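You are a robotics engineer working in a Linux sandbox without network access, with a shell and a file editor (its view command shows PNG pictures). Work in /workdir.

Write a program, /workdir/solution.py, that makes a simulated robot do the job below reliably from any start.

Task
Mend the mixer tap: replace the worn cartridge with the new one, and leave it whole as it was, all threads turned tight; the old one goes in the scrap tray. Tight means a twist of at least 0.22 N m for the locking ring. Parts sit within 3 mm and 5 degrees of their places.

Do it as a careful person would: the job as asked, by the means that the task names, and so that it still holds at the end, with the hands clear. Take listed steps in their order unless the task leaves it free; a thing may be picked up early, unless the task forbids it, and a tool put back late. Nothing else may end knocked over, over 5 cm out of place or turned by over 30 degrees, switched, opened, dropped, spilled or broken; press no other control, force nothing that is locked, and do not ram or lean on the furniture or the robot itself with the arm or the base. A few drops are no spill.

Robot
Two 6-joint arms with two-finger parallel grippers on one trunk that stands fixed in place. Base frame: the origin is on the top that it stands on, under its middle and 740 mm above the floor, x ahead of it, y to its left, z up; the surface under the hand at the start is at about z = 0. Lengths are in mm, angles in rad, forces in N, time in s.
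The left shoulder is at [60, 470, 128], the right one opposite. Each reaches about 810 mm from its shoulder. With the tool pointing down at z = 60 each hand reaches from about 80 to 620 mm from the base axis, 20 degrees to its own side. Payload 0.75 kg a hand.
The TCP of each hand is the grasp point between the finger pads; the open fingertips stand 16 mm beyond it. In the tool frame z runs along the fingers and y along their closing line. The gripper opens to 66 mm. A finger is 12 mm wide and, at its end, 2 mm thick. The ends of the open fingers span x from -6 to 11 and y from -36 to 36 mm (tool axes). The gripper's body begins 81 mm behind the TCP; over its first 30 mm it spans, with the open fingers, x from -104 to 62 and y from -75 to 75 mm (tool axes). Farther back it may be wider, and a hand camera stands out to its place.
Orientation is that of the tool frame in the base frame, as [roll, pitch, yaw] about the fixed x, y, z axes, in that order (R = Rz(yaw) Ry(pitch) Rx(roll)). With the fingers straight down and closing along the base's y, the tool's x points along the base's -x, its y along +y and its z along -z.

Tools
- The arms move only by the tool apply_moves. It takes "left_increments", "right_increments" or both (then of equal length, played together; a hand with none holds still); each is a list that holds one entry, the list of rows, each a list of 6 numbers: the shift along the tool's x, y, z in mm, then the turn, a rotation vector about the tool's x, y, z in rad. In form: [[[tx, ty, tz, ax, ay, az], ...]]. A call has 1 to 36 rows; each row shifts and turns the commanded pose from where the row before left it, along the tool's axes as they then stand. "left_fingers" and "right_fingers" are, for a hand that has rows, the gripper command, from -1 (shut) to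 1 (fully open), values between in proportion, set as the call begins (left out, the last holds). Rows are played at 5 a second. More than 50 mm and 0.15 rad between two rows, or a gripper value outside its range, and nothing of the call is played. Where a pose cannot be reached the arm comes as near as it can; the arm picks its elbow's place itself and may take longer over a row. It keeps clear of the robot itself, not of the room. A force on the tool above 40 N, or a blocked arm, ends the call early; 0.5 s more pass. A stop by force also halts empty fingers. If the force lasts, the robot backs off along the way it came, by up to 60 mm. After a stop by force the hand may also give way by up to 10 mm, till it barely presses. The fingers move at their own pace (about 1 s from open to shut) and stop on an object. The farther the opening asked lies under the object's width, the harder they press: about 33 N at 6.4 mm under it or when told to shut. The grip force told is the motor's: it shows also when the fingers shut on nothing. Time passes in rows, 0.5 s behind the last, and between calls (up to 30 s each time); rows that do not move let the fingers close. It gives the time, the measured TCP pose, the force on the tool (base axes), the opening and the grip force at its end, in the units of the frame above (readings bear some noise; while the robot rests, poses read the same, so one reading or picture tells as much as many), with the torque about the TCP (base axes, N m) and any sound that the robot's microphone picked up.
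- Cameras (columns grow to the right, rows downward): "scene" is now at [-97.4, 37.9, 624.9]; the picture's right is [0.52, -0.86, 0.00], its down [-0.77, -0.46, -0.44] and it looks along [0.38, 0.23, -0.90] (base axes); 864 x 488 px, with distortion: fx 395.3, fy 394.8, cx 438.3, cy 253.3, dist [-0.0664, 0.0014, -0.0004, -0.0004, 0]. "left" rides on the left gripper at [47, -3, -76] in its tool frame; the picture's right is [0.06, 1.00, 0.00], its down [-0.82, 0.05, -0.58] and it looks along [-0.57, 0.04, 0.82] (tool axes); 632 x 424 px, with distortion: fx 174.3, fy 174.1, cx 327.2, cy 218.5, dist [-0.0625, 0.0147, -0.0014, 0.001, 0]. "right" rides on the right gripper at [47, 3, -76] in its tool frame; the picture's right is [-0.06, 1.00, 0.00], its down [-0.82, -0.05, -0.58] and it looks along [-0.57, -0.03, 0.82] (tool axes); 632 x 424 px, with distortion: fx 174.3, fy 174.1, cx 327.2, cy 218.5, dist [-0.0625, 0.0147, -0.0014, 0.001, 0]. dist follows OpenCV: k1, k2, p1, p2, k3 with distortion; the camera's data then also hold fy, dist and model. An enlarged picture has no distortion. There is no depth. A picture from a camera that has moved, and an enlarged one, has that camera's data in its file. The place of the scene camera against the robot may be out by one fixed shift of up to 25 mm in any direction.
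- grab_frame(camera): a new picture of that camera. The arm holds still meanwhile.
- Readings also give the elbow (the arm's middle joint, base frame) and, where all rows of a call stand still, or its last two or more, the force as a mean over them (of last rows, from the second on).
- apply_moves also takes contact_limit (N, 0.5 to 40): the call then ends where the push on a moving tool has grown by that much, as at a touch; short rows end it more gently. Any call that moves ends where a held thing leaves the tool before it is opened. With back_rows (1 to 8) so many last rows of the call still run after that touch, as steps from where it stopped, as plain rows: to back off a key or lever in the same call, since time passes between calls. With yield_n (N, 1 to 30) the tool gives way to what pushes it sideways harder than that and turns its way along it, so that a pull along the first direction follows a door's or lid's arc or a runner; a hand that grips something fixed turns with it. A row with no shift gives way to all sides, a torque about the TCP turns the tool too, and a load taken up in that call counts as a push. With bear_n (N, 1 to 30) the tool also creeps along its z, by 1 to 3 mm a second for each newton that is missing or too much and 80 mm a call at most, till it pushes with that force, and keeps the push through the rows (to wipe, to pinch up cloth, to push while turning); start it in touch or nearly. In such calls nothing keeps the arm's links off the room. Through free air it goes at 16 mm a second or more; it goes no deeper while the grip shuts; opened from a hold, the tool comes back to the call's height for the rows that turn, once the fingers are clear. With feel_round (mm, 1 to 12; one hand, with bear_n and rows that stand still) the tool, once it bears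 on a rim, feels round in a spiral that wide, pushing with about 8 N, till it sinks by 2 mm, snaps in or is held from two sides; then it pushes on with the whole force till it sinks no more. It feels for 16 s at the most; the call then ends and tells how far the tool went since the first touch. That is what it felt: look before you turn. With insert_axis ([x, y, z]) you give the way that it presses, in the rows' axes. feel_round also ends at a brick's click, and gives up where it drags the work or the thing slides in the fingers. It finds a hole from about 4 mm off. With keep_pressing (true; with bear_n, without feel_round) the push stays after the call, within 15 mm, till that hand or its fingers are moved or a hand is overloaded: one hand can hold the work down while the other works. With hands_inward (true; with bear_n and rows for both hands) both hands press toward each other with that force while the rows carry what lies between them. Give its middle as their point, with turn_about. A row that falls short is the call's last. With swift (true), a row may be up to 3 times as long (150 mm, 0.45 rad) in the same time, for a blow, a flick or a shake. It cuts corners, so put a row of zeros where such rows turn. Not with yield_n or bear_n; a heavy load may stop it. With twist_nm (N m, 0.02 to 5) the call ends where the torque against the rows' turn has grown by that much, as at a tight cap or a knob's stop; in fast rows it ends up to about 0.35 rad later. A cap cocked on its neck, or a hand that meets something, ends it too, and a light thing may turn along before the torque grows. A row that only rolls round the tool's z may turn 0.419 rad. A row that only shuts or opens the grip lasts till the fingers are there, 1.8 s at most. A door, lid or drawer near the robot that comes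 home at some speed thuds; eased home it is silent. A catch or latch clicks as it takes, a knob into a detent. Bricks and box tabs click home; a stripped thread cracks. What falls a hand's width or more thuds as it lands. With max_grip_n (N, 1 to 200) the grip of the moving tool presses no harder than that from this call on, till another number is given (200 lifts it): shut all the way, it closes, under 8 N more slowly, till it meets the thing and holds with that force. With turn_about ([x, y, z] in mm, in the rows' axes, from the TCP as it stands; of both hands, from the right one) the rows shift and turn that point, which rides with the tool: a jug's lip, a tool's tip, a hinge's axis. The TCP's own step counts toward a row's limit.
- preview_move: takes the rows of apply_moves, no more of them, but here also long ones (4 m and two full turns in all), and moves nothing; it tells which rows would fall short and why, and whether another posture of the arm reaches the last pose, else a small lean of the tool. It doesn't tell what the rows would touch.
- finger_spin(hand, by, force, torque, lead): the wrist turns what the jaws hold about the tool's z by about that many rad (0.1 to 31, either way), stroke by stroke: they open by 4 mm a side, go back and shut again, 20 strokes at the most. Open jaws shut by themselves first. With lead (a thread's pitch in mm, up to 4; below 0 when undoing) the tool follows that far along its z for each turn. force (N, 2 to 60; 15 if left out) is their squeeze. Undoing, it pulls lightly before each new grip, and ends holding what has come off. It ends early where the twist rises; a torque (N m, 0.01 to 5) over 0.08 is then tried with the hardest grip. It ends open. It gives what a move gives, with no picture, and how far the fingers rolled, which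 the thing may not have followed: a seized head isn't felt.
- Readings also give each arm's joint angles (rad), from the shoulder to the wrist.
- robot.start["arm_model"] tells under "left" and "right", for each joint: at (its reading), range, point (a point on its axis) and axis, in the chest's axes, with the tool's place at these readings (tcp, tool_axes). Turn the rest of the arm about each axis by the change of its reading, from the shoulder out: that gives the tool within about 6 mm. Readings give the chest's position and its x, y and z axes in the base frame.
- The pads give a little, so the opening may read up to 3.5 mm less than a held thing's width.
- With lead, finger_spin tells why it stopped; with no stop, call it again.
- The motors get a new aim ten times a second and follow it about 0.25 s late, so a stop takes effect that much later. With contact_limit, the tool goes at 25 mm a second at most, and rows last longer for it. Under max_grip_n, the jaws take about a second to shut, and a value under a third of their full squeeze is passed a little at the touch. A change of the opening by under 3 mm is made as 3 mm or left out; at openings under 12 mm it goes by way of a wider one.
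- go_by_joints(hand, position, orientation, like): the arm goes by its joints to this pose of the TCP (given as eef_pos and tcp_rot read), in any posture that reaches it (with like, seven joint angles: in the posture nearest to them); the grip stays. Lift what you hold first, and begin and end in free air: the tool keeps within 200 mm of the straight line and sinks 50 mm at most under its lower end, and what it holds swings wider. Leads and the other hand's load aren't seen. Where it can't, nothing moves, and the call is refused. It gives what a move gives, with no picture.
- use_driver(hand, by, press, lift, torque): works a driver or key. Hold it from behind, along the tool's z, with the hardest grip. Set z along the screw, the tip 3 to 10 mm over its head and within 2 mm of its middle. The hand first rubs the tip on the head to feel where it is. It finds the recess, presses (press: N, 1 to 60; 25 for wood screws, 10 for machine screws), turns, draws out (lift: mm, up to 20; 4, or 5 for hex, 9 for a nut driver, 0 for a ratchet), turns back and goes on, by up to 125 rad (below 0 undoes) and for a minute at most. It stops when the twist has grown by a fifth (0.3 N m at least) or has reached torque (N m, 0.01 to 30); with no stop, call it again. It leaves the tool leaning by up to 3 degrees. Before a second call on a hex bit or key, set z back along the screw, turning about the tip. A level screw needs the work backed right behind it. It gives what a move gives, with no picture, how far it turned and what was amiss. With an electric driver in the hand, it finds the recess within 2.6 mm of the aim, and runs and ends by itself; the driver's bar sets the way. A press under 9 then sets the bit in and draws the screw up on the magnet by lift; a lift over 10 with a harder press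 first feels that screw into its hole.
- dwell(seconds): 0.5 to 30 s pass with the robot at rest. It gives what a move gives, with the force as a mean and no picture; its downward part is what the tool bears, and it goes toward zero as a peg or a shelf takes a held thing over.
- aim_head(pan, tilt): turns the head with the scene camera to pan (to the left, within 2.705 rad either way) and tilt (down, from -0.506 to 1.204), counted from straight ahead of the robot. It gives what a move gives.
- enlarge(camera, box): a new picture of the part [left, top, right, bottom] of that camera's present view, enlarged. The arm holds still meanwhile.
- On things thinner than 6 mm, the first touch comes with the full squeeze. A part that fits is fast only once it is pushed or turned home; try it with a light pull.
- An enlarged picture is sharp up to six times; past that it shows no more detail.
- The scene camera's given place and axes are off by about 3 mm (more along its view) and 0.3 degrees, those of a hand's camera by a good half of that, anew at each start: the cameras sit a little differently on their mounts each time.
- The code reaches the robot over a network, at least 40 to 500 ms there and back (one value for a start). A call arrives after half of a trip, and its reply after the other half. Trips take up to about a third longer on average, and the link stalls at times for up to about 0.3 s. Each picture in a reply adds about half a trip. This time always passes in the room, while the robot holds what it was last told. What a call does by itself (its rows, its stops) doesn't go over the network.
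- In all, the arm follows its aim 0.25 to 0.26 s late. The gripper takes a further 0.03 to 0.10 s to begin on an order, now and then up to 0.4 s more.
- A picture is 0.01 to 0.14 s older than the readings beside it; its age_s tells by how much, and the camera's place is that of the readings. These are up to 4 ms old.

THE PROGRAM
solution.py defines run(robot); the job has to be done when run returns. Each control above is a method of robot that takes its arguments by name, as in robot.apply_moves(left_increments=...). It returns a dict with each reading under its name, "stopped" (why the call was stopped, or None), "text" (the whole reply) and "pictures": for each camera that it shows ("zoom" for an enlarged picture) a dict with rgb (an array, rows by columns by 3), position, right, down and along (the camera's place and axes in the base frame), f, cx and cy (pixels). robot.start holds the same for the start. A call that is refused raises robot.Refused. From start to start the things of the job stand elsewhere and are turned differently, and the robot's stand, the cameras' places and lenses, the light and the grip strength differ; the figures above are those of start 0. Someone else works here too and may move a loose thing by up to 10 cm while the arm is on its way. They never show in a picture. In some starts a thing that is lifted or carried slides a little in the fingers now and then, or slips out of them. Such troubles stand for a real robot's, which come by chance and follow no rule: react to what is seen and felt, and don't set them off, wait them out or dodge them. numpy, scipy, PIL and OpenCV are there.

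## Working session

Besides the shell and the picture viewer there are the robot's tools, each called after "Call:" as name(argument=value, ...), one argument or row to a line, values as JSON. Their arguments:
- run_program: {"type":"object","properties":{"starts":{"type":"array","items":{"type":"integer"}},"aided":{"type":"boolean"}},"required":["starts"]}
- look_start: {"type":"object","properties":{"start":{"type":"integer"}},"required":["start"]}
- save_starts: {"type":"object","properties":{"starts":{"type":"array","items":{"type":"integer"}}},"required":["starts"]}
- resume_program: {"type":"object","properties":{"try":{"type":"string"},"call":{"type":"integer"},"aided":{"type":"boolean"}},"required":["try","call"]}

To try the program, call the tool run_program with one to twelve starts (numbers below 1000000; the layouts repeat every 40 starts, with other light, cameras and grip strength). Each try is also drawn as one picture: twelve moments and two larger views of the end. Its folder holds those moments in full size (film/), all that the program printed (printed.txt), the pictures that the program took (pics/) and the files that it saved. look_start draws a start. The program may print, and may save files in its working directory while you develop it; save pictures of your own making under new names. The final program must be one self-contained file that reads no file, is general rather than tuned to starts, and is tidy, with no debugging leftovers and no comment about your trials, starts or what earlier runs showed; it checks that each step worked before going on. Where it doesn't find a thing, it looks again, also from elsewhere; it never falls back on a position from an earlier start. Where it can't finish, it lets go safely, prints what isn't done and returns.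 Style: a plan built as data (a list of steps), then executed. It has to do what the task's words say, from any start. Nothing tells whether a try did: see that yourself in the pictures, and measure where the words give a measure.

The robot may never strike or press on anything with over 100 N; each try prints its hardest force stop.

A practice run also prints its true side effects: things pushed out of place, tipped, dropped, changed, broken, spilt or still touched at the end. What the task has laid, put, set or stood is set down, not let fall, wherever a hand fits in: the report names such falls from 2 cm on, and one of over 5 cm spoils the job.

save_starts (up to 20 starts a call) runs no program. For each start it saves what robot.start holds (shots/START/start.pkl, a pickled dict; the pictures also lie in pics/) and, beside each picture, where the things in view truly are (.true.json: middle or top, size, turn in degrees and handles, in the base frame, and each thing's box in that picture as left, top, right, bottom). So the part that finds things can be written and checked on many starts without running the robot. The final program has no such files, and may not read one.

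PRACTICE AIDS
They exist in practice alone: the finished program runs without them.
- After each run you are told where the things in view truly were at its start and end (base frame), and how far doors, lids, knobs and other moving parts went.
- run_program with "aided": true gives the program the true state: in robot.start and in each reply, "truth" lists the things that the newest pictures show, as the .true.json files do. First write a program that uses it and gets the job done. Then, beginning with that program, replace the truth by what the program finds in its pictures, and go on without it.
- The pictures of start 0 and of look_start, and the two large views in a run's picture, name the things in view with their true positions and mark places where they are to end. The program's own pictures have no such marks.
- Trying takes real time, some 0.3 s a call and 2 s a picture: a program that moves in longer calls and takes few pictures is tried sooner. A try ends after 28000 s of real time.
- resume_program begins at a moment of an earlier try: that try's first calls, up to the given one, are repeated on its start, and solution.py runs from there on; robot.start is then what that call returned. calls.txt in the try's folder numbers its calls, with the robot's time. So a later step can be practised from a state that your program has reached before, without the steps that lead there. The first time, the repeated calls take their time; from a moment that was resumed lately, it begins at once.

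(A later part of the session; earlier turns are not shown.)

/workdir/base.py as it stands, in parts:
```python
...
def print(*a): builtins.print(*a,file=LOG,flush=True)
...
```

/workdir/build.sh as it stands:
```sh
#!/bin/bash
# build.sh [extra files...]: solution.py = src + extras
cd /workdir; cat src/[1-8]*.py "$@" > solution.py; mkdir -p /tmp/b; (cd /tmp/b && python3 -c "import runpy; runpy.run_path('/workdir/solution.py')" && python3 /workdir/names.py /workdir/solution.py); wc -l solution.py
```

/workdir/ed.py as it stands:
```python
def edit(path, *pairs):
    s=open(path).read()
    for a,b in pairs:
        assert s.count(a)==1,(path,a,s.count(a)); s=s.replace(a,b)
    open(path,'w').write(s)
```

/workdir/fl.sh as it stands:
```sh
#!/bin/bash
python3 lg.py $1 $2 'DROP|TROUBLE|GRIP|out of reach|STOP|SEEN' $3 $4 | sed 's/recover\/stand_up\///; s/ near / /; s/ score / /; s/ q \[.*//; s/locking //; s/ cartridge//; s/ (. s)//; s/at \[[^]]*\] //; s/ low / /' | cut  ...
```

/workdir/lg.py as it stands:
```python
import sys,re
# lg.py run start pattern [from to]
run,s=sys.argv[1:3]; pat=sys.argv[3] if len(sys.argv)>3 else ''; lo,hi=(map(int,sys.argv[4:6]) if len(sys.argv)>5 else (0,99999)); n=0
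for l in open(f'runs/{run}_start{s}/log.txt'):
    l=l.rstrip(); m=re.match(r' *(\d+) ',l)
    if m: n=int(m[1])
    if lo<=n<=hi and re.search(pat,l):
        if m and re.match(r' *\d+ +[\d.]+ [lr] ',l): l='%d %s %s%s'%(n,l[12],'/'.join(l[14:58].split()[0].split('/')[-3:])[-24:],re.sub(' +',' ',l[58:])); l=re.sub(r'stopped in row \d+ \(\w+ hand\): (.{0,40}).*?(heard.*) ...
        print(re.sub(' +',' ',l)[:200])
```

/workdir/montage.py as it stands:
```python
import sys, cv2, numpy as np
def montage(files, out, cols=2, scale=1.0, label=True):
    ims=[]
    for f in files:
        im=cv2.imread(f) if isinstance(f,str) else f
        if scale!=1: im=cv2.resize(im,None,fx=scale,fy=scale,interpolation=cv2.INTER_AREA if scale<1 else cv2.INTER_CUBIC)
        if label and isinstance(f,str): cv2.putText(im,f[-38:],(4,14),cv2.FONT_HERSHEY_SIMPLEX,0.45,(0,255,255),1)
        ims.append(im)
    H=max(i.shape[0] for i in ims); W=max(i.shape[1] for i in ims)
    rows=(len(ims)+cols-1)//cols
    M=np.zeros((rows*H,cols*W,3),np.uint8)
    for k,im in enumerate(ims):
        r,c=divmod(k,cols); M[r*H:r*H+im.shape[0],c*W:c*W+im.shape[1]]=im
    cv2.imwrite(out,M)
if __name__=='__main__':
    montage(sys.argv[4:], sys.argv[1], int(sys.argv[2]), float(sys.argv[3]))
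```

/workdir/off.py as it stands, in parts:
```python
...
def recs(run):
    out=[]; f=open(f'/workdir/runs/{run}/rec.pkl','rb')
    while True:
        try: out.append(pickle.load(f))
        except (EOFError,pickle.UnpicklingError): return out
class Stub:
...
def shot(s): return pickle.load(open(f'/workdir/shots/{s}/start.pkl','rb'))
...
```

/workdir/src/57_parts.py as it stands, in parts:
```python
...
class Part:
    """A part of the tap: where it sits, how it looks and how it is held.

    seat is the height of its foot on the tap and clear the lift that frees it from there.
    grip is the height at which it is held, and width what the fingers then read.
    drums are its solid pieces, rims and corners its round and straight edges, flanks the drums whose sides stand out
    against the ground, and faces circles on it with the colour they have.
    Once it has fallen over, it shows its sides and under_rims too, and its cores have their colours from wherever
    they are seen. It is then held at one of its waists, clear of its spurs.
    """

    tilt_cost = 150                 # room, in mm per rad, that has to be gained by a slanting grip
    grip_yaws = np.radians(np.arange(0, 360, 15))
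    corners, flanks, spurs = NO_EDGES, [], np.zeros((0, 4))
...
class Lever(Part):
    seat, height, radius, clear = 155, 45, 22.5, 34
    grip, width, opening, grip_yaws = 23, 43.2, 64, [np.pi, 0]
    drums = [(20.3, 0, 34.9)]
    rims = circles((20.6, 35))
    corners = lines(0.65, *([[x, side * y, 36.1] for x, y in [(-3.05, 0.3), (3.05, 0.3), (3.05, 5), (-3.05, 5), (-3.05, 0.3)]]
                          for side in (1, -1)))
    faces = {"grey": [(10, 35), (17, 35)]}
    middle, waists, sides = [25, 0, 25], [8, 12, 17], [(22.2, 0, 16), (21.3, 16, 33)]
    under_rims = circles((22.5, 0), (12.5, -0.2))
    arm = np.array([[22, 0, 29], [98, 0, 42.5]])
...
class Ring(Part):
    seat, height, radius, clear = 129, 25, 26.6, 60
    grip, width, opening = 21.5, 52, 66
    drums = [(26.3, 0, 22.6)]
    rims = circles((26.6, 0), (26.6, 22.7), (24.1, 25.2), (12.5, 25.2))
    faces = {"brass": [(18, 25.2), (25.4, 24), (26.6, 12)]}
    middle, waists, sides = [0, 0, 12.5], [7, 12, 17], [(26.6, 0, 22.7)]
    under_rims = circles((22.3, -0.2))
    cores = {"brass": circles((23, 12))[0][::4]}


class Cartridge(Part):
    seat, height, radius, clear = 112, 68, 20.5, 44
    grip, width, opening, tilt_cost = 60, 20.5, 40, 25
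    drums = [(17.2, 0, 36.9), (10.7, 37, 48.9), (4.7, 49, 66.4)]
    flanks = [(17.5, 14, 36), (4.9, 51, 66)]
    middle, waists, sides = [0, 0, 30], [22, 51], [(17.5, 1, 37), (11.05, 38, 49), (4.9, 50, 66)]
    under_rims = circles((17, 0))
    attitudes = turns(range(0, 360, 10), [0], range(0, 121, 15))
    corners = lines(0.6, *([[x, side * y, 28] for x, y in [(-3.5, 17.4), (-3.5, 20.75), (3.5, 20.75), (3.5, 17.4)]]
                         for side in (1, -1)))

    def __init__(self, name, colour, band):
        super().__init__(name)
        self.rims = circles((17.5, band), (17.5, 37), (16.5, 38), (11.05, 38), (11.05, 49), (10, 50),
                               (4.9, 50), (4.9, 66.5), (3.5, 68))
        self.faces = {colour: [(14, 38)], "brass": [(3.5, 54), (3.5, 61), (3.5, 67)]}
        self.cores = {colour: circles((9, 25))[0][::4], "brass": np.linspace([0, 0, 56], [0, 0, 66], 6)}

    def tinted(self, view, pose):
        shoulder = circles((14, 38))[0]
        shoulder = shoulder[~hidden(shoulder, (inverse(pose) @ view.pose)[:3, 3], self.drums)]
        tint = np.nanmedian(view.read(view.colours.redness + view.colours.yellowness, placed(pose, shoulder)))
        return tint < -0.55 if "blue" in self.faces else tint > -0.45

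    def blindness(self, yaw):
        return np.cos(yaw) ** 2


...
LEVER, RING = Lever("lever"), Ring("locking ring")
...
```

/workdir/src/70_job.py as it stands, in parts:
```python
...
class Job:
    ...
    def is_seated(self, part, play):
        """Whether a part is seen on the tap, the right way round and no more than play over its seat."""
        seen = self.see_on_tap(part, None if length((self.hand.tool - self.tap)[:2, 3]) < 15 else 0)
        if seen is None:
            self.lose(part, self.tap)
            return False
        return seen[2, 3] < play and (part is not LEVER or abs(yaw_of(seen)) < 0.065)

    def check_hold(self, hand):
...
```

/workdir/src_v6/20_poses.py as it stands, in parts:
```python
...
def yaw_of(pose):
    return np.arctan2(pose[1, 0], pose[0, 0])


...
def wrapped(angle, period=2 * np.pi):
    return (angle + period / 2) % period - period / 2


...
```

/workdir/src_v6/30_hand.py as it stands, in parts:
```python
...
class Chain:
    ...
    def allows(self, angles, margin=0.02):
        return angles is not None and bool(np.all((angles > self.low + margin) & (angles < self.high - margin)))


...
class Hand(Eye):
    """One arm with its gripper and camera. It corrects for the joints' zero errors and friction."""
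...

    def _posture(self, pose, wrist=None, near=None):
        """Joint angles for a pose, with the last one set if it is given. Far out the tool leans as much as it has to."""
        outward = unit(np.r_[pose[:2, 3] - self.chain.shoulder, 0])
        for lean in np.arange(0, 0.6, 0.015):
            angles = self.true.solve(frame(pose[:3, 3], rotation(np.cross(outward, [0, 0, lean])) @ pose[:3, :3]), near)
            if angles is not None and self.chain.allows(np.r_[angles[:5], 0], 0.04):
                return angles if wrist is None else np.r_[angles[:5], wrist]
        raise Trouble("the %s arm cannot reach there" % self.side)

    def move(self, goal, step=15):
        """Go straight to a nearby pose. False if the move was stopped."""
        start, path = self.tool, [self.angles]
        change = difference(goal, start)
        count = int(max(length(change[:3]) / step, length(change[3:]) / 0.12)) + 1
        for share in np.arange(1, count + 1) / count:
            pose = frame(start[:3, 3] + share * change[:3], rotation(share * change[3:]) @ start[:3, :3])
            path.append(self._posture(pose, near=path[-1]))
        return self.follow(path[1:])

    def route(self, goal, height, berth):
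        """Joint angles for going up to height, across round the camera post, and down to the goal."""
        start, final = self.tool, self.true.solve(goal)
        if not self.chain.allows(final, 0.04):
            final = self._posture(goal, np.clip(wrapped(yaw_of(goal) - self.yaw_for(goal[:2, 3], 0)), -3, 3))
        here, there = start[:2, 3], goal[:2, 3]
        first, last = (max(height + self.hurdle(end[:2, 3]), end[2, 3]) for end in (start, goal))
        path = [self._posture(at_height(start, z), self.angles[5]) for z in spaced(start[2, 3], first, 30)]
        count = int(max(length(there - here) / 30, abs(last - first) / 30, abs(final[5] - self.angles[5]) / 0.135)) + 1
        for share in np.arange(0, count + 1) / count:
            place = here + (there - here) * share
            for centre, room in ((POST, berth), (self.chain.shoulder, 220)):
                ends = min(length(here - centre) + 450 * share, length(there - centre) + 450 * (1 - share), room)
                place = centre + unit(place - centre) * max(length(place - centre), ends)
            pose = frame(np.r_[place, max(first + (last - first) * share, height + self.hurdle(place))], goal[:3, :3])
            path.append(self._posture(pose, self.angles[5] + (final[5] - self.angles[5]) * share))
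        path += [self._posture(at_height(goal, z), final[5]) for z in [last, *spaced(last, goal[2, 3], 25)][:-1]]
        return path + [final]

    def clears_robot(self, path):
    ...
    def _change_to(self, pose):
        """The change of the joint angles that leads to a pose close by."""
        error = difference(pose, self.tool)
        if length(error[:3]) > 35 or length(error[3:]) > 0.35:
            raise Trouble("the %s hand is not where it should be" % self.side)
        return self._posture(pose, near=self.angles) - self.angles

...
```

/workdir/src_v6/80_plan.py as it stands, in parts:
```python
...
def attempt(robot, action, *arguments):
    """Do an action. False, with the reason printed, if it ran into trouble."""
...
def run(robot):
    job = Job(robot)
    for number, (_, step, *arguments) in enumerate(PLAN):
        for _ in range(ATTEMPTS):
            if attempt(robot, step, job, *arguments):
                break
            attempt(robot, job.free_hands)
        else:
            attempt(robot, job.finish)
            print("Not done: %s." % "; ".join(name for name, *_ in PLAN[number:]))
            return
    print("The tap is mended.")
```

```bash
cd /workdir; python3 lg.py 032 138 '' 58 84; python3 - <<'E'
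from off import *
R=recs('032_start138')
for n in (76,77,78,79):
    name,kw,r,who=R[n]; print(n,name,who,str(kw)[:700]); print(r['text'][:500])
R=recs('032_start134')
for n in (258,259,260):
    name,kw,r,who=R[n]; print(n,name,who,str(kw)[:100]); print(r['text'][:600])
E
```

```text
58 l ake_off/pull_loose/press p 1.3 -0.0 179.9 tilt 0.2 q6-0.52 F-12.5 21.6 -29.9 tw 0.06 w 42.8
59 l ake_off/pull_loose/press p 1.3 -0.1 179.8 tilt 0.2 q6-0.52 F -4.0 7.6 -2.5 tw 0.01 w 42.8
60 l ake_off/pull_loose/press p 1.3 -0.1 179.8 tilt 0.2 q6-0.52 F 8.8-13.6 7.0 tw 0.01 w 42.8
61 l ake_off/pull_loose/press p 1.3 -0.1 179.8 tilt 0.2 q6-0.52 F -1.1 4.3 -4.3 tw 0.03 w 42.8
62 l ake_off/pull_loose/press p 1.3 -0.1 179.8 tilt 0.2 q6-0.52 F 1.4 -3.7 0.2 tw 0.03 w 42.8
63 l ake_off/pull_loose/press p 1.3 -0.1 179.8 tilt 0.2 q6-0.52 F 12.2-21.1 7.7 tw-0.01 w 42.8
64 l ake_off/pull_loose/press p 1.3 -0.0 179.9 tilt 0.2 q6-0.52 F -6.3 11.4 -12.3 tw-0.02 w 42.8
65 l ake_off/pull_loose/press p 1.3 -0.0 179.9 tilt 0.2 q6-0.52 F -6.7 11.2 -12.2 tw-0.00 w 42.8
66 l ake_off/pull_loose/press p 1.3 -0.0 179.9 tilt 0.2 q6-0.52 F -9.1 14.2 -18.2 tw 0.00 w 42.8
67 l ake_off/pull_loose/press p 1.3 -0.0 179.9 tilt 0.2 q6-0.52 F 1.4 -3.2 -8.7 tw 0.01 w 42.8
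68 l ake_off/pull_loose/press p 1.2 -0.0 179.9 tilt 0.2 q6-0.52 F -4.4 8.3 -16.3 tw-0.00 w 42.8
69 l ake_off/pull_loose/press p 0.5 -0.6 190.7 tilt 1.1 q6-0.52 F -1.8 4.1 -10.8 tw 0.02 w 42.8 heard: pop
70 l take_off/move/follow p 0.5 -0.7 189.4 tilt 3.2 q6-0.52 F-12.9 22.6 -10.4 tw-0.04 w 42.8
 71 picture left remove/take_off/check_hold
 71 MATCH remove/take_off/check_hold lever share 1.00 at [317.3 18.7 163.8] off [-0. -0.3 -0.3] turn [0.3 0.3 0.2] held [-1.4 0.1 25.5] (0.1 s)
 73 picture scene remove/put_aside/parking/survey
 75 picture scene remove/put_aside/parking/survey
 77 picture scene remove/put_aside/parking/survey
78 l carry/travel/follow p 8.0 5.8 202.0 tilt 2.6 q6-0.51 F-11.1 20.4 -10.7 tw-0.07 w 42.8 STOP the force on the tool passed its limit a 
DROP lever [311.42 26.41 201.98] after 14.99636365347151
79 l carry/travel/fingers p 7.0 6.8 204.7 tilt 2.2 q6-0.51 F -6.9 12.3 -8.7 tw-0.01 w 48.8
80 l carry/travel/fingers p 6.6 8.0 210.3 tilt 1.8 q6-0.51 F -7.1 13.2 -9.6 tw-0.07 w 0.0
81 l travel/holds/fingers p 6.1 8.5 212.7 tilt 1.7 q6-0.52 F -6.4 12.2 -9.3 tw-0.09 w 0.0
82 l feel_hold/holds/fingers p 5.6 9.8 216.6 tilt 1.4 q6-0.52 F 1.4 -3.8 2.0 tw-0.04 w 0.0
 82 TROUBLE remove/put_aside/carry/travel/feel_hold: the lever slipped out
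83 l free_hands/holds/fingers p 5.3 10.8 216.9 tilt 1.6 q6-0.52 F -5.6 10.7 -8.6 tw-0.08 w 0.0
84 l free_hands/press p 5.4 11.3 219.7 tilt 1.5 q6-0.53 F -6.8 11.2 -8.6 tw-0.08 w 0.0
76 aim_head remove/put_aside/parking/survey {'pan': 0.1, 'tilt': 1.12}
clock: 107.7
left_eef_pos: [320.4, 18.2, 188.1]
left_tcp_rot: [-3.128, -0.051, 1.574]
left_force: [-6.7, 12.6, -5.8]
left_torque: [-0.15, -0.16, -0.01]
left_gripper_width: 42.8
left_gripper_force: 32.4
left_joint angles: [1.052, 0.709, 0.0, 0.625, -0.014, 1.861, -0.518]
left_elbow: [178.8, 261.0, 317.0]
right_eef_pos: [300.4, -469.9, 325.8]
right_tcp_rot: [-3.141, -0.007, -3.14]
right_force: [0.5, -0.1, 0.3]
right_torque: [-0.02, 0.02, -0.02]
right_gripper_width: 66.0
right_gripper_force: 0.0
ri
77 grab_frame remove/put_aside/parking/survey/look {'camera': 'scene'}
taken
78 apply_moves remove/put_aside/carry/travel/follow {'left_increments': [[[-0.9, 0.3, 0.3, 0.0211, 0.0416, -0.0021], [4.9, -2.6, -42.9, -0.0536, -0.0941, -0.0003], [-2.2, 0.4, 21.9, 0.0211, 0.0511, 0.001], [20.3, -24.9, -15.7, -0.0125, -0.0288, 0.0073]]]}
clock: 110.4
left_eef_pos: [313.8, 26.1, 200.9]
left_tcp_rot: [3.136, -0.047, 1.581]
left_force: [-11.1, 20.4, -10.7]
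left_torque: [-0.19, -0.24, 0.06]
left_gripper_width: 42.8
left_gripper_force: 33.2
left_joint angles: [1.061, 0.641, 0.0, 0.705, -0.028, 1.836, -0.506]
left_elbow: [170.9, 272.0, 333.0]
right_eef_pos: [300.4, -469.8, 325.8]
right_tcp_rot: [-3.141, -0.007, -3.14]
right_force: [-0.3, 0.1, -0.2]
right_torque: [0.0, -0.01, -0.02]
right_gripper_width: 66.0
right_gripper_force: 0.1
ri
79 apply_moves remove/put_aside/carry/travel/fingers {'left_increments': [[[1.3, -1.6, -11.3, -0.0028, -0.0253, 0.0028]]], 'left_fingers': 0.47878787878787876}
clock: 112.0
left_eef_pos: [312.8, 25.1, 203.6]
left_tcp_rot: [-3.141, -0.04, 1.576]
left_force: [-6.9, 12.3, -8.7]
left_torque: [-0.21, -0.26, 0.0]
left_gripper_width: 48.8
left_gripper_force: 0.0
left_joint angles: [1.061, 0.642, 0.0, 0.691, -0.021, 1.845, -0.51]
left_elbow: [171.1, 271.0, 333.0]
right_eef_pos: [300.4, -469.9, 325.8]
right_tcp_rot: [-3.141, -0.007, -3.14]
right_force: [0.3, 0.0, 0.2]
right_torque: [0.0, -0.02, 0.03]
right_gripper_width: 66.0
right_gripper_force: 0.0
right_join
258 preview_move scrap_worn/stance/gets_to/way_to/clears_robot {'left_increments': [[[-1.0364133494147723, -0.5611402577687556, -17.853068115852153, -0.00183359965
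every row is in reach
259 preview_move scrap_worn/carry/travel/way_to/clears_robot {'left_increments': [[[-1.0364133494147723, -0.5611402577687556, -17.853068115852153, -0.00183359965
every row is in reach
260 apply_moves scrap_worn/carry/travel/follow {'left_increments': [[[-1.0, -0.6, -17.9, -0.0018, 0.0038, -0.0027], [2.1, -0.4, 4.1, -0.0016, -0.01
clock: 334.6
left_eef_pos: [180.8, -56.4, 233.8]
left_tcp_rot: [3.086, 0.087, 1.784]
left_force: [-1.7, 11.5, -4.8]
left_torque: [-0.22, -0.02, -0.07]
left_gripper_width: 20.5
left_gripper_force: 33.0
left_joint angles: [1.367, 0.791, 0.0, 0.311, -0.059, 1.953, -0.016]
left_elbow: [111.9, 219.7, 297.1]
left hand out of reach, approached as far as the arm can: row 11 (row 11: the arm is stretched; short by 24.0 mm and 0.087 rad)
right_eef_pos: [300.4, -469.9, 326.3]
right_tcp_rot: [-3.14, -0.009, 3.138]
right_force: [-0.6, 0.3, 0.5]
right_torque: [-0.02, 0.0, 0.0]
right_gripper_width: 65.9
righ
```

```bash
cd /workdir; python3 - <<'E'
from ed import edit
edit('src/30_hand.py',
('''    def _posture(self, pose, wrist=None, near=None):
        """Joint angles for a pose, with the last one set if it is given. Far out the tool leans as much as it has to."""
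''','''    def _posture(self, pose, wrist=None, near=None, bent=0.16):
        """Joint angles for a pose, with the last one set if it is given. Far out the tool leans to keep the elbow bent."""
'''),
("self.chain.allows(np.r_[angles[:5], 0], 0.04):","self.chain.allows(np.r_[angles[:5], 0], np.array([0.04, 0.04, bent, 0.04, 0.04, 0])):"),
("path.append(self._posture(pose, near=path[-1]))","path.append(self._posture(pose, near=path[-1], bent=0.04))"),
("return self._posture(pose, near=self.angles) - self.angles","return self._posture(pose, near=self.angles, bent=0.04) - self.angles"),
("-3, 3))\n","-3, 3), bent=0.04)\n"),
("""        return path + [final]
""","""        return [angles for angles, after in zip(path, path[1:] + [final]) if np.abs(after - angles).max() > 0.004] + [final]
"""))
E
grep -n "_posture" src/*.py; python3 - <<'E'
import sys; sys.path.insert(0,'/workdir')
from off import *
h=Hand(Stub(shot(0)),'left'); print(h.chain.low,h.chain.high)
E
```

```text
src/30_hand.py:241:    def _posture(self, pose, wrist=None, near=None, bent=0.16):
src/30_hand.py:257:            path.append(self._posture(pose, near=path[-1], bent=0.04))
src/30_hand.py:264:            final = self._posture(goal, np.clip(wrapped(yaw_of(goal) - self.yaw_for(goal[:2, 3], 0)), -3, 3), bent=0.04)
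src/30_hand.py:267:        path = [self._posture(at_height(start, z), self.angles[5]) for z in spaced(start[2, 3], first, 30)]
src/30_hand.py:275:            path.append(self._posture(pose, self.angles[5] + (final[5] - self.angles[5]) * share))
src/30_hand.py:276:        path += [self._posture(at_height(goal, z), final[5]) for z in [last, *spaced(last, goal[2, 3], 25)][:-1]]
src/30_hand.py:316:        return self._posture(pose, near=self.angles, bent=0.04) - self.angles
[-3.05 -1.82  0.33 -3.05  0.3  -3.05] [3.05 1.22 3.11 3.05 2.15 3.05]
```

```bash
cd /workdir; ./build.sh dev_tail.py dev_fall.py
```

```text
2294 solution.py
```

Call:
run_program(
  starts=[178,122,56,95,96,138,139,200],
  aided=true,
)

```text
start 178: the program ran to its end; ended at 517 s after 451 calls; force stops 0; side effects: none; picture: runs/033_start178/film.png
truly, at the start (base frame, mm): new cartridge middle [240.0, 222.0, 34.0], turned 131.0 degrees; locking ring middle [320.0, 20.0, 141.0], turned -90.0 degrees; tap lever middle [320.0, 58.0, 177.0], turned -90.0 degrees; tray top [224.0, 399.0, 4.0], turned -115.0 degrees; scrap tray middle [224.0, 399.0, 13.0], turned -115.0 degrees; leaflet middle [563.0, 120.0, 133.0], turned -86.0 degrees
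truly, at the end (base frame, mm): new cartridge middle [321.0, 20.0, 146.0], turned 86.0 degrees; locking ring middle [320.0, 20.0, 141.0], turned 153.0 degrees; tap lever middle [322.0, 58.0, 177.0], turned -92.0 degrees; worn cartridge middle [233.0, 401.0, 38.0], turned -45.0 degrees; tray top [224.0, 399.0, 4.0], turned -115.0 degrees; scrap tray middle [224.0, 399.0, 13.0], turned -115.0 degrees; shelf stud box middle [110.0, 670.0, 14.0], turned -172.0 degrees
Trouble: the worn cartridge slipped out.
The tap is mended.
calls 451 clock 516.6 real 476 MB 228

start 122: the program ran to its end; ended at 998 s after 791 calls; force stops 0; side effects: none; picture: runs/033_start122/film.png
truly, at the start (base frame, mm): new cartridge middle [186.0, 109.0, 34.0], turned -157.0 degrees; locking ring middle [320.0, 20.0, 141.0], turned -90.0 degrees; tap lever middle [320.0, 58.0, 177.0], turned -90.0 degrees; tray top [257.0, 315.0, 4.0], turned 1.0 degrees; scrap tray middle [257.0, 315.0, 13.0], turned 1.0 degrees; leaflet middle [578.0, 78.0, 133.0], turned -77.0 degrees
truly, at the end (base frame, mm): locking ring middle [320.0, 20.0, 141.0], turned -145.0 degrees; tap lever middle [320.0, 58.0, 177.0], turned -90.0 degrees; worn cartridge middle [251.0, 314.0, 38.0], turned 33.0 degrees; tray top [257.0, 315.0, 4.0], turned 1.0 degrees; scrap tray middle [257.0, 315.0, 13.0], turned 1.0 degrees; shelf stud box middle [110.0, 670.0, 14.0], turned -172.0 degrees
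Trouble: the locking ring slipped out.
Trouble: the locking ring has fallen where it cannot be seen or reached.
The tap is mended.
calls 791 clock 998.4 real 884 MB 394

start 56: the program ran to its end; ended at 477 s after 423 calls; force stops 0; side effects: none; picture: runs/033_start56/film.png
truly, at the start (base frame, mm): new cartridge middle [9.0, 281.0, 34.0], turned 69.0 degrees; locking ring middle [170.0, -30.0, 141.0], turned -90.0 degrees; tap lever middle [170.0, 8.0, 177.0], turned -90.0 degrees; tray top [160.0, 239.0, 4.0], turned -97.0 degrees; scrap tray middle [160.0, 239.0, 13.0], turned -97.0 degrees
truly, at the end (base frame, mm): new cartridge middle [170.0, -29.0, 146.0], turned 90.0 degrees; locking ring middle [170.0, -30.0, 141.0], turned -159.0 degrees; tap lever middle [170.0, 8.0, 177.0], turned -90.0 degrees; worn cartridge middle [160.0, 247.0, 38.0], turned -178.0 degrees; tray top [160.0, 239.0, 4.0], turned -97.0 degrees; scrap tray middle [160.0, 239.0, 13.0], turned -97.0 degrees
The tap is mended.
calls 423 clock 477.4 real 446 MB 277

start 95: the program ran to its end; ended at 674 s after 479 calls; force stops 0; side effects: none; picture: runs/033_start95/film.png
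truly, at the start (base frame, mm): new cartridge middle [165.0, 11.0, 34.0], turned 34.0 degrees; locking ring middle [80.0, 180.0, 141.0], turned 90.0 degrees; tap lever middle [80.0, 142.0, 177.0], turned 90.0 degrees; tray top [192.0, -138.0, 4.0], turned 87.0 degrees; shelf stud box middle [290.0, -470.0, 14.0], turned 8.0 degrees
truly, at the end (base frame, mm): new cartridge middle [80.0, 180.0, 146.0], turned 90.0 degrees; locking ring middle [80.0, 180.0, 141.0], turned 96.0 degrees; tap lever middle [81.0, 142.0, 177.0], turned 91.0 degrees; worn cartridge middle [200.0, -133.0, 38.0], turned -154.0 degrees; tray top [192.0, -138.0, 4.0], turned 87.0 degrees; shelf stud box middle [290.0, -470.0, 14.0], turned 8.0 degrees; scrap tray middle [192.0, -138.0, 13.0], turned 87.0 degrees
The tap is mended.
calls 479 clock 673.4 real 575 MB 234

start 96: the program ran to its end; ended at 668 s after 490 calls; force stops 0; side effects: none; picture: runs/033_start96/film.png
truly, at the start (base frame, mm): new cartridge middle [9.0, 281.0, 34.0], turned 69.0 degrees; locking ring middle [170.0, -30.0, 141.0], turned -90.0 degrees; tap lever middle [170.0, 8.0, 177.0], turned -90.0 degrees; tray top [160.0, 239.0, 4.0], turned -97.0 degrees; scrap tray middle [160.0, 239.0, 13.0], turned -97.0 degrees
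truly, at the end (base frame, mm): new cartridge middle [170.0, -30.0, 146.0], turned 89.0 degrees; locking ring middle [170.0, -30.0, 141.0], turned -21.0 degrees; tap lever middle [170.0, 8.0, 177.0], turned -90.0 degrees; worn cartridge middle [168.0, 259.0, 38.0], turned -175.0 degrees; tray top [160.0, 239.0, 4.0], turned -97.0 degrees; scrap tray middle [160.0, 239.0, 13.0], turned -97.0 degrees
Trouble: the locking ring does not go over the cartridge.
The tap is mended.
calls 490 clock 668.3 real 586 MB 274

start 138: the program ran to its end; ended at 599 s after 405 calls; force stops 0; side effects: none; picture: runs/033_start138/film.png
truly, at the start (base frame, mm): new cartridge middle [240.0, 222.0, 34.0], turned 131.0 degrees; locking ring middle [320.0, 20.0, 141.0], turned -90.0 degrees; tap lever middle [320.0, 58.0, 177.0], turned -90.0 degrees; tray top [224.0, 399.0, 4.0], turned -115.0 degrees; scrap tray middle [224.0, 399.0, 13.0], turned -115.0 degrees
truly, at the end (base frame, mm): new cartridge middle [320.0, 21.0, 146.0], turned 90.0 degrees; locking ring middle [320.0, 20.0, 141.0], turned -153.0 degrees; tap lever middle [320.0, 58.0, 177.0], turned -90.0 degrees; worn cartridge middle [236.0, 421.0, 38.0], turned -40.0 degrees; tray top [224.0, 399.0, 4.0], turned -115.0 degrees; scrap tray middle [224.0, 399.0, 13.0], turned -115.0 degrees; shelf stud box middle [110.0, 670.0, 14.0], turned -172.0 degrees
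The tap is mended.
calls 405 clock 599.0 real 521 MB 233

start 139: the program ran to its end; ended at 525 s after 446 calls; force stops 0; side effects: none; picture: runs/033_start139/film.png
truly, at the start (base frame, mm): new cartridge middle [30.0, 112.0, 34.0], turned 8.0 degrees; locking ring middle [170.0, -30.0, 141.0], turned -90.0 degrees; tap lever middle [170.0, 8.0, 177.0], turned -90.0 degrees; tray top [145.0, 229.0, 4.0], turned -75.0 degrees; leaflet middle [369.0, 58.0, 133.0], turned -88.0 degrees; scrap tray middle [145.0, 229.0, 13.0], turned -75.0 degrees
truly, at the end (base frame, mm): new cartridge middle [170.0, -29.0, 146.0], turned -90.0 degrees; locking ring middle [170.0, -30.0, 141.0], turned 170.0 degrees; tap lever middle [170.0, 8.0, 177.0], turned -90.0 degrees; worn cartridge middle [139.0, 247.0, 38.0], turned -161.0 degrees; tray top [145.0, 229.0, 4.0], turned -75.0 degrees; scrap tray middle [145.0, 229.0, 13.0], turned -75.0 degrees
The tap is mended.
calls 446 clock 525.4 real 492 MB 280

start 200: the program ran to its end; ended at 581 s after 446 calls; force stops 0; side effects: none; picture: runs/033_start200/film.png
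truly, at the start (base frame, mm): new cartridge middle [401.0, 157.0, 34.0], turned 57.0 degrees; locking ring middle [320.0, 20.0, 141.0], turned -90.0 degrees; tap lever middle [320.0, 58.0, 177.0], turned -90.0 degrees; tray top [227.0, 398.0, 4.0], turned -119.0 degrees; scrap tray middle [227.0, 398.0, 13.0], turned -119.0 degrees; leaflet middle [577.0, 167.0, 133.0], turned -85.0 degrees
truly, at the end (base frame, mm): new cartridge middle [320.0, 20.0, 146.0], turned -90.0 degrees; locking ring middle [320.0, 20.0, 141.0], turned 151.0 degrees; tap lever middle [320.0, 58.0, 177.0], turned -89.0 degrees; worn cartridge middle [234.0, 410.0, 38.0], turned -39.0 degrees; tray top [227.0, 398.0, 4.0], turned -119.0 degrees; scrap tray middle [227.0, 398.0, 13.0], turned -119.0 degrees; shelf stud box middle [110.0, 670.0, 14.0], turned -172.0 degrees
The tap is mended.
calls 446 clock 581.2 real 517 MB 273
```

```bash
cd /workdir; ls runs/033_start178; ./fl.sh 033 122; echo; python3 lg.py 033 96 'TROUBLE'; python3 lg.py 033 178 'fit_new|TROUBLE|new cartridge' | tail -50
```

```text
calls.txt
film
film.png
log.txt
matches.pkl
pics
printed.txt
rec.pkl
solution.py
views.pkl
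 283 TROUBLE fit_ring/bring_over/carry/travel/follow/feel_hold: the ring slipped out
 301 SEEN3 left ring [322. 79. 58.] 0.29 tilt 103 41.8 err [ -99. -295. 22.] TRUE [438. 369. 48.] 0
 308 SEEN3 left ring [448. 102. 18.] 0.27 tilt 89 0.1 err [ -23. -306. -21.] TRUE [438. 369. 48.] 0
 308 TROUBLE fit_ring/bring_over/fetch/stand_up: the ring has fallen where it cannot be seen or reached
 325 SEEN3 left ring [415. 73. 18.] 0.73 tilt 177 0.8 err [ 16. -345. -36.] TRUE [438. 369. 48.] 0
 325 GRIP slant 5 side 1 swing 178 lean 180 height 5.6
 327 SEEN4 left ring [454. 24. 18.] 0.73 tilt 176 1.7 err [ 15. -346. -35.] TRUE [438. 369. 48.] 0
 353 TROUBLE fit_ring/bring_over/fetch/stand_up/turn_over/put_aside/stance/fallen_grip/gets_to/way_to/route: the left arm cannot reach there
 355 GRIP? slant 42 side 0 swing 138 lean 90 height 4.6
 394 SEEN3 left ring [138. 88. 18.] 0.80 tilt 179 3.3 err [0. 3. 2.] TRUE [140. 87. 12.] 180
 396 GRIP slant 42 side 1 swing 138 lean 90 height 4.6
 400 SEEN4 left ring [140. 90. 18.] 0.77 tilt 179 -1.5 err [-2. 5. -3.] TRUE [140. 87. 12.] 180
 426 GRIP? slant 38 side 20 swing 57 lean 16 height 2.1
 470 SEEN3 left ring [235. 185. 18.] 0.62 tilt 95 -3.1 err [ 1. 3. -3.] TRUE [226. 179. 27.] 93
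 470 GRIP slant 14 side 2 swing 109 lean 90 height 16.4
 472 SEEN4 left ring [228. 182. 18.] 0.62 tilt 94 -2.6 err [ 1. 0. -2.] TRUE [226. 179. 27.] 93
 498 GRIP? slant 44 side 2 swing 46 lean 5 height 12.0
 541 SEEN3 left ring [167. 88. 18.] 0.59 tilt 91 -2.4 err [-1. 3. -3.] TRUE [161. 83. 27.] 93
 543 GRIP slant 46 side 12 swing 46 lean 5 height 6.0
 547 SEEN4 left ring [160. 86. 18.] 0.65 tilt 92 -0.0 err [ 3. 5. -0.] TRUE [161. 83. 27.] 93
 611 SEEN3 left ring [430. 369. 18.] 0.85 tilt 0 -0.5 err [ 4. -1. 0.] TRUE [433. 368. 12.] 0

 298 TROUBLE fit_ring: the locking ring does not go over the cartridge
 164 TROUBLE scrap_worn/fetch/take_off/move/follow/feel_hold: the worn cartridge slipped out
216 l fetch/pick/fingers p 229.8 400.4 99.5 tilt 1.0 q6-0.40 F 0.1 -2.0 1.6 tw 0.01 w 40.6
 220 picture left fit_new/bring_over/fetch/pick/search/spot
 221 picture left fit_new/bring_over/fetch/pick/search/spot
 221 MATCH fit_new/bring_over/fetch/pick/search/spot new cartridge share 0.73 at [237.1 222. 0.2] off [ 0.4 0.1 -1.3] turn [ 0. -0.4 0.5] (0.1 s)
222 l pick/travel/follow p 215.2 219.7 211.3 tilt10.6 q6 1.35 F 0.1 1.3 4.5 tw 0.06 w 40.6
223 l pick/move/follow p 232.0 220.1 100.2 tilt10.5 q6 1.37 F -0.9 -1.0 4.8 tw-0.10 w 40.6
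 224 picture left fit_new/bring_over/fetch/pick
 224 MATCH fit_new/bring_over/fetch/pick new cartridge share 0.86 at [238. 222.9 0.4] off [ 0.1 -1.3 0.2] turn [ 0. -0.1 0.2] (0.1 s)
237 l pick/grasp/fingers p 238.5 223.8 59.7 tilt 9.6 q6 1.36 F 1.2 -3.2 0.3 tw 0.07 w 20.6
238 l pick/move/follow p 239.2 222.9 67.1 tilt 9.7 q6 1.36 F 1.0 -0.2 -9.9 tw 0.00 w 20.6
239 l pick/move/follow p 219.9 219.3 174.5 tilt 9.8 q6 1.35 F 2.6 -1.5 -8.6 tw 0.05 w 20.6
 240 picture left fit_new/bring_over/fetch/pick/check_hold
 240 MATCH fit_new/bring_over/fetch/pick/check_hold new cartridge share 0.91 at [219.5 218.6 116.5] off [ 0.5 -0.2 1.2] turn [ 0.4 0.2 -0.3] held [10.4 -0.5 57.1] (0.3 s)
241 l carry/travel/follow p 3.3 0.0 226.3 tilt11.0 q6 0.57 F 5.2 -9.3 6.3 tw-0.00 w 20.6
 242 picture left fit_new/bring_over/carry/check_hold
 242 MATCH fit_new/bring_over/carry/check_hold new cartridge share 0.89 at [318. 21.2 167.4] off [ 0. -0.3 -0.9] turn [ 0.3 -0.1 -0. ] held [10.2 -0.3 58.1] (0.3 s)
243 l bring_over/settle/nudge p -1.2 0.1 205.5 tilt10.4 q6 0.57 F 1.1 -1.9 5.2 tw 0.01 w 20.3
244 l bring_over/settle/nudge p 2.1 0.1 205.9 tilt 9.9 q6 0.56 F 10.2-20.6 5.4 tw-0.01 w 20.3
245 l bring_over/settle/nudge p 1.5 0.5 207.2 tilt10.3 q6 0.56 F -2.9 8.4 -2.4 tw 0.02 w 20.3
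246 l bring_over/settle/nudge p -1.6 0.4 210.4 tilt10.6 q6 0.57 F -8.7 18.0 -8.8 tw 0.01 w 20.3
247 l bring_over/settle/nudge p -1.1 0.0 210.4 tilt10.6 q6 0.57 F -3.4 8.5 -3.5 tw-0.00 w 20.3
248 l bring_over/settle/nudge p -0.6 0.8 209.9 tilt10.3 q6 0.57 F -7.3 16.4 -7.2 tw-0.03 w 20.3
249 l fit_new/lower/nudge p -1.3 1.5 207.7 tilt10.1 q6 0.57 F 11.1-21.7 6.0 tw-0.03 w 20.3
250 l fit_new/lower/nudge p 0.8 0.8 205.6 tilt10.3 q6 0.57 F 9.9-21.5 6.2 tw-0.01 w 20.3
251 l fit_new/lower/nudge p -0.6 -0.3 202.7 tilt10.7 q6 0.57 F 1.2 -0.7 4.4 tw-0.05 w 20.3
252 l fit_new/lower/nudge p -0.2 0.9 200.1 tilt10.5 q6 0.57 F 1.0 -2.0 4.3 tw-0.12 w 20.3
253 l fit_new/lower/nudge p -1.0 0.4 197.1 tilt10.3 q6 0.57 F -0.2 -3.0 5.6 tw 0.03 w 20.3
254 l fit_new/lower/nudge p -0.5 0.2 193.9 tilt10.4 q6 0.58 F 10.4-20.6 5.6 tw-0.05 w 20.3
255 l fit_new/lower/nudge p -0.0 1.1 192.2 tilt10.5 q6 0.58 F 10.2-20.5 5.1 tw-0.05 w 20.3
256 l fit_new/lower/nudge p -0.7 0.1 190.8 tilt10.6 q6 0.57 F -1.1 0.7 3.6 tw-0.06 w 20.3
257 l fit_new/lower/nudge p 0.2 0.2 188.3 tilt10.3 q6 0.57 F 9.5-19.4 4.9 tw 0.07 w 20.3
258 l fit_new/lower/nudge p -0.4 0.2 186.9 tilt10.5 q6 0.57 F 9.2-19.9 5.1 tw 0.02 w 20.3
259 l fit_new/lower/nudge p 0.4 0.7 184.5 tilt10.4 q6 0.58 F 11.1-19.8 5.1 tw 0.00 w 20.3
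260 l fit_new/lower/nudge p 0.2 0.7 183.2 tilt10.4 q6 0.57 F 11.0-20.0 4.9 tw 0.01 w 20.3
261 l fit_new/lower/nudge p -0.0 0.6 183.1 tilt10.5 q6 0.57 F 5.6-11.9 1.9 tw 0.00 w 20.3
262 l fit_new/lower/nudge p 0.2 0.1 179.3 tilt10.6 q6 0.59 F 1.8 -2.9 5.6 tw 0.00 w 20.3
263 l fit_new/lower/nudge p -0.0 0.3 178.3 tilt10.5 q6 0.58 F 1.5 -0.6 8.4 tw-0.07 w 20.3
264 l fit_new/lower/nudge p -0.0 -0.2 175.7 tilt10.5 q6 0.58 F 2.5 -5.4 9.0 tw-0.26 w 20.6
265 l fit_new/lower/nudge p 0.2 -0.2 174.6 tilt10.5 q6 0.59 F -0.3 0.3 4.6 tw-0.32 w 20.6
266 l fit_new/lower/nudge p 0.2 0.3 173.2 tilt10.4 q6 0.58 F 5.6 -7.0 9.6 tw-0.28 w 20.6
267 l fit_new/lower/nudge p 0.2 0.2 172.4 tilt10.5 q6 0.58 F 6.0-10.8 15.5 tw-0.39 w 20.3
268 l fit_new/push/press p 0.2 0.1 172.4 tilt10.7 q6 0.58 F 4.3-11.2 15.7 tw-0.11 w 20.3
269 l fit_new/push/press p 0.4 -0.1 172.1 tilt11.2 q6 0.58 F 4.7 -8.9 14.5 tw-0.07 w 20.3
270 l fit_new/push/press p 0.4 -0.1 172.1 tilt11.2 q6 0.58 F -0.9 1.0 12.8 tw-0.09 w 20.3
271 l fit_new/push/press p 0.2 -0.2 172.6 tilt11.2 q6 0.58 F 0.8 -0.2 2.2 tw-0.04 w 20.3
272 l ve_on_tap/let_go/fingers p -0.1 -0.1 172.6 tilt11.3 q6 0.58 F -0.9 0.6 -1.7 tw 0.01 w 40.6
273 l let_go/move/follow p 3.6 6.1 208.9 tilt11.4 q6 0.57 F -1.1 2.5 -6.8 tw-0.01 w 40.6
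 274 picture left fit_new/leave_on_tap/is_seated/see_on_tap
 274 MATCH fit_new/leave_on_tap/is_seated/see_on_tap new cartridge share 0.74 seat [ 0.4 -0.9 2. ] turn [ 0.1 -0.2 -3.8] (0.1 s)
```

```bash
cd /workdir; grep -h "is_seated.*new cartridge share" runs/0{19,2,3}*/log.txt | sed 's/.*turn \[//; s/\].*//' | awk '{print $3}' | sort -n | tr '\n' ' '; echo; grep -h "is_seated.*lever share" runs/0{19,2,3}*/log.txt | sed 's/.*turn \[//; s/\].*//' | awk '{print $3}' | sort -n | tr '\n' ' '; echo;  python3 lg.py 033 96 '' 268 312
```

```text
-3.8 -3.6 -1. -1. -0.8 -0.8 -0.7 -0.7 -0.7 -0.7 -0.7 -0.7 -0.6 -0.5 -0.4 -0.4 -0.3 -0.3 -0.3 -0.3 -0.3 -0.3 -0.2 -0.1 -0.1 -0.1 -0.1 -0.1 -0.1 -0.1 -0.1 -0.1 -0. -0. -0. -0. 0. fit_new/leave_on_tap/is_seated/see_on_tap fit_new/leave_on_tap/is_seated/see_on_tap fit_new/leave_on_tap/is_seated/see_on_tap fit_new/leave_on_tap/is_seated/see_on_tap fit_new/leave_on_tap/is_seated/see_on_tap 0.1 0.1 0.1 0.1 0.1 0.1 0.1 0.2 0.2 0.2 0.2 0.2 0.2 0.2 0.2 0.3 0.3 0.3 0.3 0.3 0.4 0.5 0.6 0.6 0.7 0.8 0.9 0.9 1. 1.1 1.2 1.3 1.7 40.6 
-2.3 -1.8 -0.4 -0.4 -0.4 -0.3 -0.3 -0.3 -0.2 -0.2 -0.2 -0.1 -0.1 -0.1 -0.1 -0.1 -0. -0. -0. -0. -0. -0. 0. 0. 0. 0. 0. 0. 0. 0.1 0.1 0.1 0.1 0.1 0.1 0.1 0.1 0.2 0.2 0.2 0.2 0.2 0.2 0.2 0.3 0.3 0.3 0.3 0.3 0.4 0.4 0.4 0.4 0.4 0.4 0.5 0.5 0.5 0.5 0.6 0.6 0.6 0.7 0.8 1. 1.2 1.3 1.4 
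268 l grasp/lower/nudge p 322.4 287.6 27.6 tilt 1.0 q6-0.16 F 3.9 -0.8 5.0 tw-0.00 w 65.6
269 l grasp/lower/nudge p 322.0 287.9 23.5 tilt 0.8 q6-0.14 F 2.7 -1.4 5.5 tw-0.02 w 65.6
270 l grasp/lower/nudge p 321.7 287.1 21.9 tilt 0.9 q6-0.15 F 0.5 -0.1 5.2 tw 0.05 w 65.6
271 l pick/grasp/fingers p 321.6 287.5 20.8 tilt 0.9 q6-0.15 F 2.1 -1.3 -0.2 tw 0.02 w 51.3
272 l pick/move/follow p 321.7 287.8 27.2 tilt 1.1 q6-0.15 F -2.4 1.4 -10.4 tw 0.04 w 51.3
273 l pick/move/follow p 322.4 287.6 56.5 tilt 0.9 q6-0.15 F -2.6 0.6 -8.9 tw-0.02 w 51.3
 274 picture left fit_ring/bring_over/fetch/pick/check_hold
 274 MATCH fit_ring/bring_over/fetch/pick/check_hold locking ring share 0.88 at [322. 287.4 35.8] off [-0.6 0.2 0. ] turn [-0.3 -0.2 0. ] held [-0.1 -0.2 20.7] (0.2 s)
276 l carry/travel/follow p -0.2 -1.5 207.6 tilt 0.6 q6 2.70 F 6.9-29.1 8.6 tw 0.03 w 51.3
 277 picture left fit_ring/bring_over/carry/check_hold
 277 MATCH fit_ring/bring_over/carry/check_hold locking ring share 0.89 at [168.4 -36.7 184. ] off [ 0.7 0.5 -2.9] turn [ 3.4 -0.6 -0. ] held [ 0.5 0.4 23.6] (0.2 s)
278 l bring_over/settle/nudge p -1.1 -1.5 206.0 tilt 3.5 q6 2.70 F 0.1 5.3 -0.1 tw 0.08 w 51.3
279 l bring_over/settle/nudge p -0.6 -0.7 212.4 tilt 3.1 q6 2.70 F 5.0-25.8 7.7 tw-0.04 w 51.3
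280 l bring_over/settle/nudge p -0.6 -0.2 208.0 tilt 3.1 q6 2.70 F 5.0-29.8 11.0 tw 0.01 w 51.3
281 l fit_ring/lower/nudge p -1.4 0.1 205.4 tilt 3.1 q6 2.70 F 3.0-13.7 1.3 tw-0.07 w 51.3
282 l fit_ring/lower/nudge p -1.2 -0.1 203.1 tilt 3.3 q6 2.70 F 5.4-29.0 9.4 tw-0.04 w 51.3
283 l fit_ring/lower/nudge p -0.6 0.3 199.1 tilt 3.3 q6 2.70 F 5.9-30.4 8.8 tw-0.03 w 51.3
284 l fit_ring/lower/nudge p -0.4 -0.7 196.1 tilt 3.2 q6 2.70 F 4.8-27.6 7.0 tw-0.07 w 51.3
285 l fit_ring/lower/nudge p -0.8 0.5 193.0 tilt 3.1 q6 2.71 F 8.0-30.0 8.8 tw 0.05 w 51.3
286 l fit_ring/lower/nudge p -1.1 -0.1 190.7 tilt 2.9 q6 2.70 F 6.8-29.6 8.7 tw-0.02 w 51.3
287 l fit_ring/lower/nudge p -0.5 -1.1 188.4 tilt 3.3 q6 2.70 F 6.2-27.4 7.0 tw 0.02 w 51.3
288 l fit_ring/lower/nudge p -0.3 0.5 186.3 tilt 3.3 q6 2.70 F 3.9-21.6 6.3 tw-0.05 w 51.3
289 l fit_ring/lower/nudge p -1.2 0.0 183.7 tilt 3.1 q6 2.70 F 5.8-29.1 7.4 tw 0.01 w 51.3
290 l fit_ring/lower/nudge p -1.3 -0.2 180.8 tilt 3.2 q6 2.70 F 5.4-29.7 7.6 tw-0.01 w 51.3
291 l fit_ring/lower/nudge p -1.0 -0.7 177.7 tilt 3.2 q6 2.70 F 5.7-29.0 7.4 tw 0.01 w 51.3
292 l fit_ring/lower/nudge p -0.1 -1.2 175.2 tilt 3.3 q6 2.70 F 6.6-28.6 7.2 tw 0.05 w 51.3
293 l fit_ring/lower/nudge p -0.8 0.3 173.1 tilt 3.3 q6 2.71 F 1.1 -3.7 5.2 tw 0.00 w 51.3
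294 l fit_ring/lower/nudge p -1.0 0.2 170.3 tilt 3.2 q6 2.71 F 4.9-29.2 6.2 tw-0.08 w 51.3
295 l fit_ring/lower/nudge p -1.1 -0.3 167.5 tilt 3.1 q6 2.70 F 4.5-27.4 6.6 tw-0.03 w 51.3
296 l fit_ring/lower/nudge p -0.7 -0.4 166.6 tilt 3.1 q6 2.70 F 4.1-18.4 2.6 tw 0.09 w 51.3
297 l fit_ring/lower/nudge p -0.2 -1.1 164.5 tilt 3.2 q6 2.71 F 0.6 -6.2 8.2 tw-0.05 w 51.3
298 l fit_ring/lower/nudge p -0.2 -0.2 162.8 tilt 3.3 q6 2.71 F 2.3 -8.9 12.3 tw 0.02 w 51.3
 298 TROUBLE fit_ring: the locking ring does not go over the cartridge
299 l free_hands/holds/fingers p -0.3 0.0 162.7 tilt 3.3 q6 2.71 F -0.8 4.8 -4.6 tw-0.04 w 51.3
300 l free_hands/move/follow p -4.7 -0.2 213.7 tilt 2.8 q6 2.70 F 1.6-10.3 -0.8 tw-0.02 w 51.3
 302 picture scene free_hands/put_aside/parking/survey
 304 picture scene free_hands/put_aside/parking/survey
 306 picture scene free_hands/put_aside/parking/survey
309 l carry/travel/follow p 321.4 287.8 57.5 tilt 2.2 q6 2.44 F 2.8 -2.0 5.3 tw-0.03 w 51.3
 310 picture left free_hands/put_aside/carry/check_hold
 310 MATCH free_hands/put_aside/carry/check_hold locking ring share 0.87 at [320.8 288.1 32.6] off [ 0.1 -0.1 -1.2] turn [-0.4 0.1 -0. ] held [ 0.5 0.5 24.8] (0.2 s)
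311 l set_down/move/follow p 321.2 288.0 38.8 tilt 2.1 q6 2.44 F 2.6 -1.9 5.8 tw-0.08 w 51.3
312 l set_down/settle/nudge p 321.0 289.6 34.8 tilt 2.7 q6 2.44 F 1.6 -2.0 4.8 tw-0.04 w 51.3
```

```bash
cd /workdir; python3 - <<'E'
from ed import edit
edit('src/80_plan.py',
("""            attempt(robot, job.finish)
""","""            attempt(robot, job.free_hands)
            attempt(robot, job.finish)
"""))
edit('src/70_job.py',
("""        return seen[2, 3] < play and (part is not LEVER or abs(yaw_of(seen)) < 0.065)
""","""        return seen[2, 3] < play and abs(wrapped(yaw_of(seen), part.period)) < 0.075
"""))
edit('src/57_parts.py',
("""    seat is the height of its foot on the tap and clear the lift that frees it from there.
""","""    seat is the height of its foot on the tap and clear the lift that frees it from there.
    period is the turn after which it fits the tap again.
"""),
("    seat, height, radius, clear = 155, 45, 22.5, 34\n","    seat, height, radius, clear, period = 155, 45, 22.5, 34, 2 * np.pi\n"),
("    seat, height, radius, clear = 129, 25, 26.6, 60\n","    seat, height, radius, clear, period = 129, 25, 26.6, 60, 0.01\n"),
("    seat, height, radius, clear = 112, 68, 20.5, 44\n","    seat, height, radius, clear, period = 112, 68, 20.5, 44, np.pi\n"))
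E
grep -h "is_seated.*new cartridge share" runs/0{19,2,3}*/log.txt | grep "none\|40\.6" | cut -c1-200; grep -l "is_seated.*new cartridge share.*\(none\|40\.6\)" runs/0{19,2,3}*/log.txt;  grep -l "is_seated.*lever share.*turn.* -\(2.3\|1.8\)\]" runs/0{19,2,3}*/log.txt
```

```text
 236        MATCH fit_new/leave_on_tap/is_seated/see_on_tap new cartridge share 0.36 none (0.4 s)
 241        MATCH fit_new/leave_on_tap/is_seated/see_on_tap new cartridge share 0.45 none (0.3 s)
 221        MATCH fit_new/leave_on_tap/is_seated/see_on_tap new cartridge share 0.72 seat [1.1 0.1 2.5] turn [ 0.  -0.  40.6] (0.4 s)
 276        MATCH fit_new/leave_on_tap/is_seated/see_on_tap new cartridge share 0.35 none (0.4 s)
 302        MATCH fit_new/leave_on_tap/is_seated/see_on_tap new cartridge share 0.47 none (0.2 s)
 401        MATCH fit_new/leave_on_tap/is_seated/see_on_tap new cartridge share 0.29 none (0.1 s)
runs/020_start50/log.txt
runs/020_start90/log.txt
runs/021_start54/log.txt
runs/021_start55/log.txt
runs/024_start81/log.txt
runs/032_start134/log.txt
runs/020_start17/log.txt
runs/033_start178/log.txt
```

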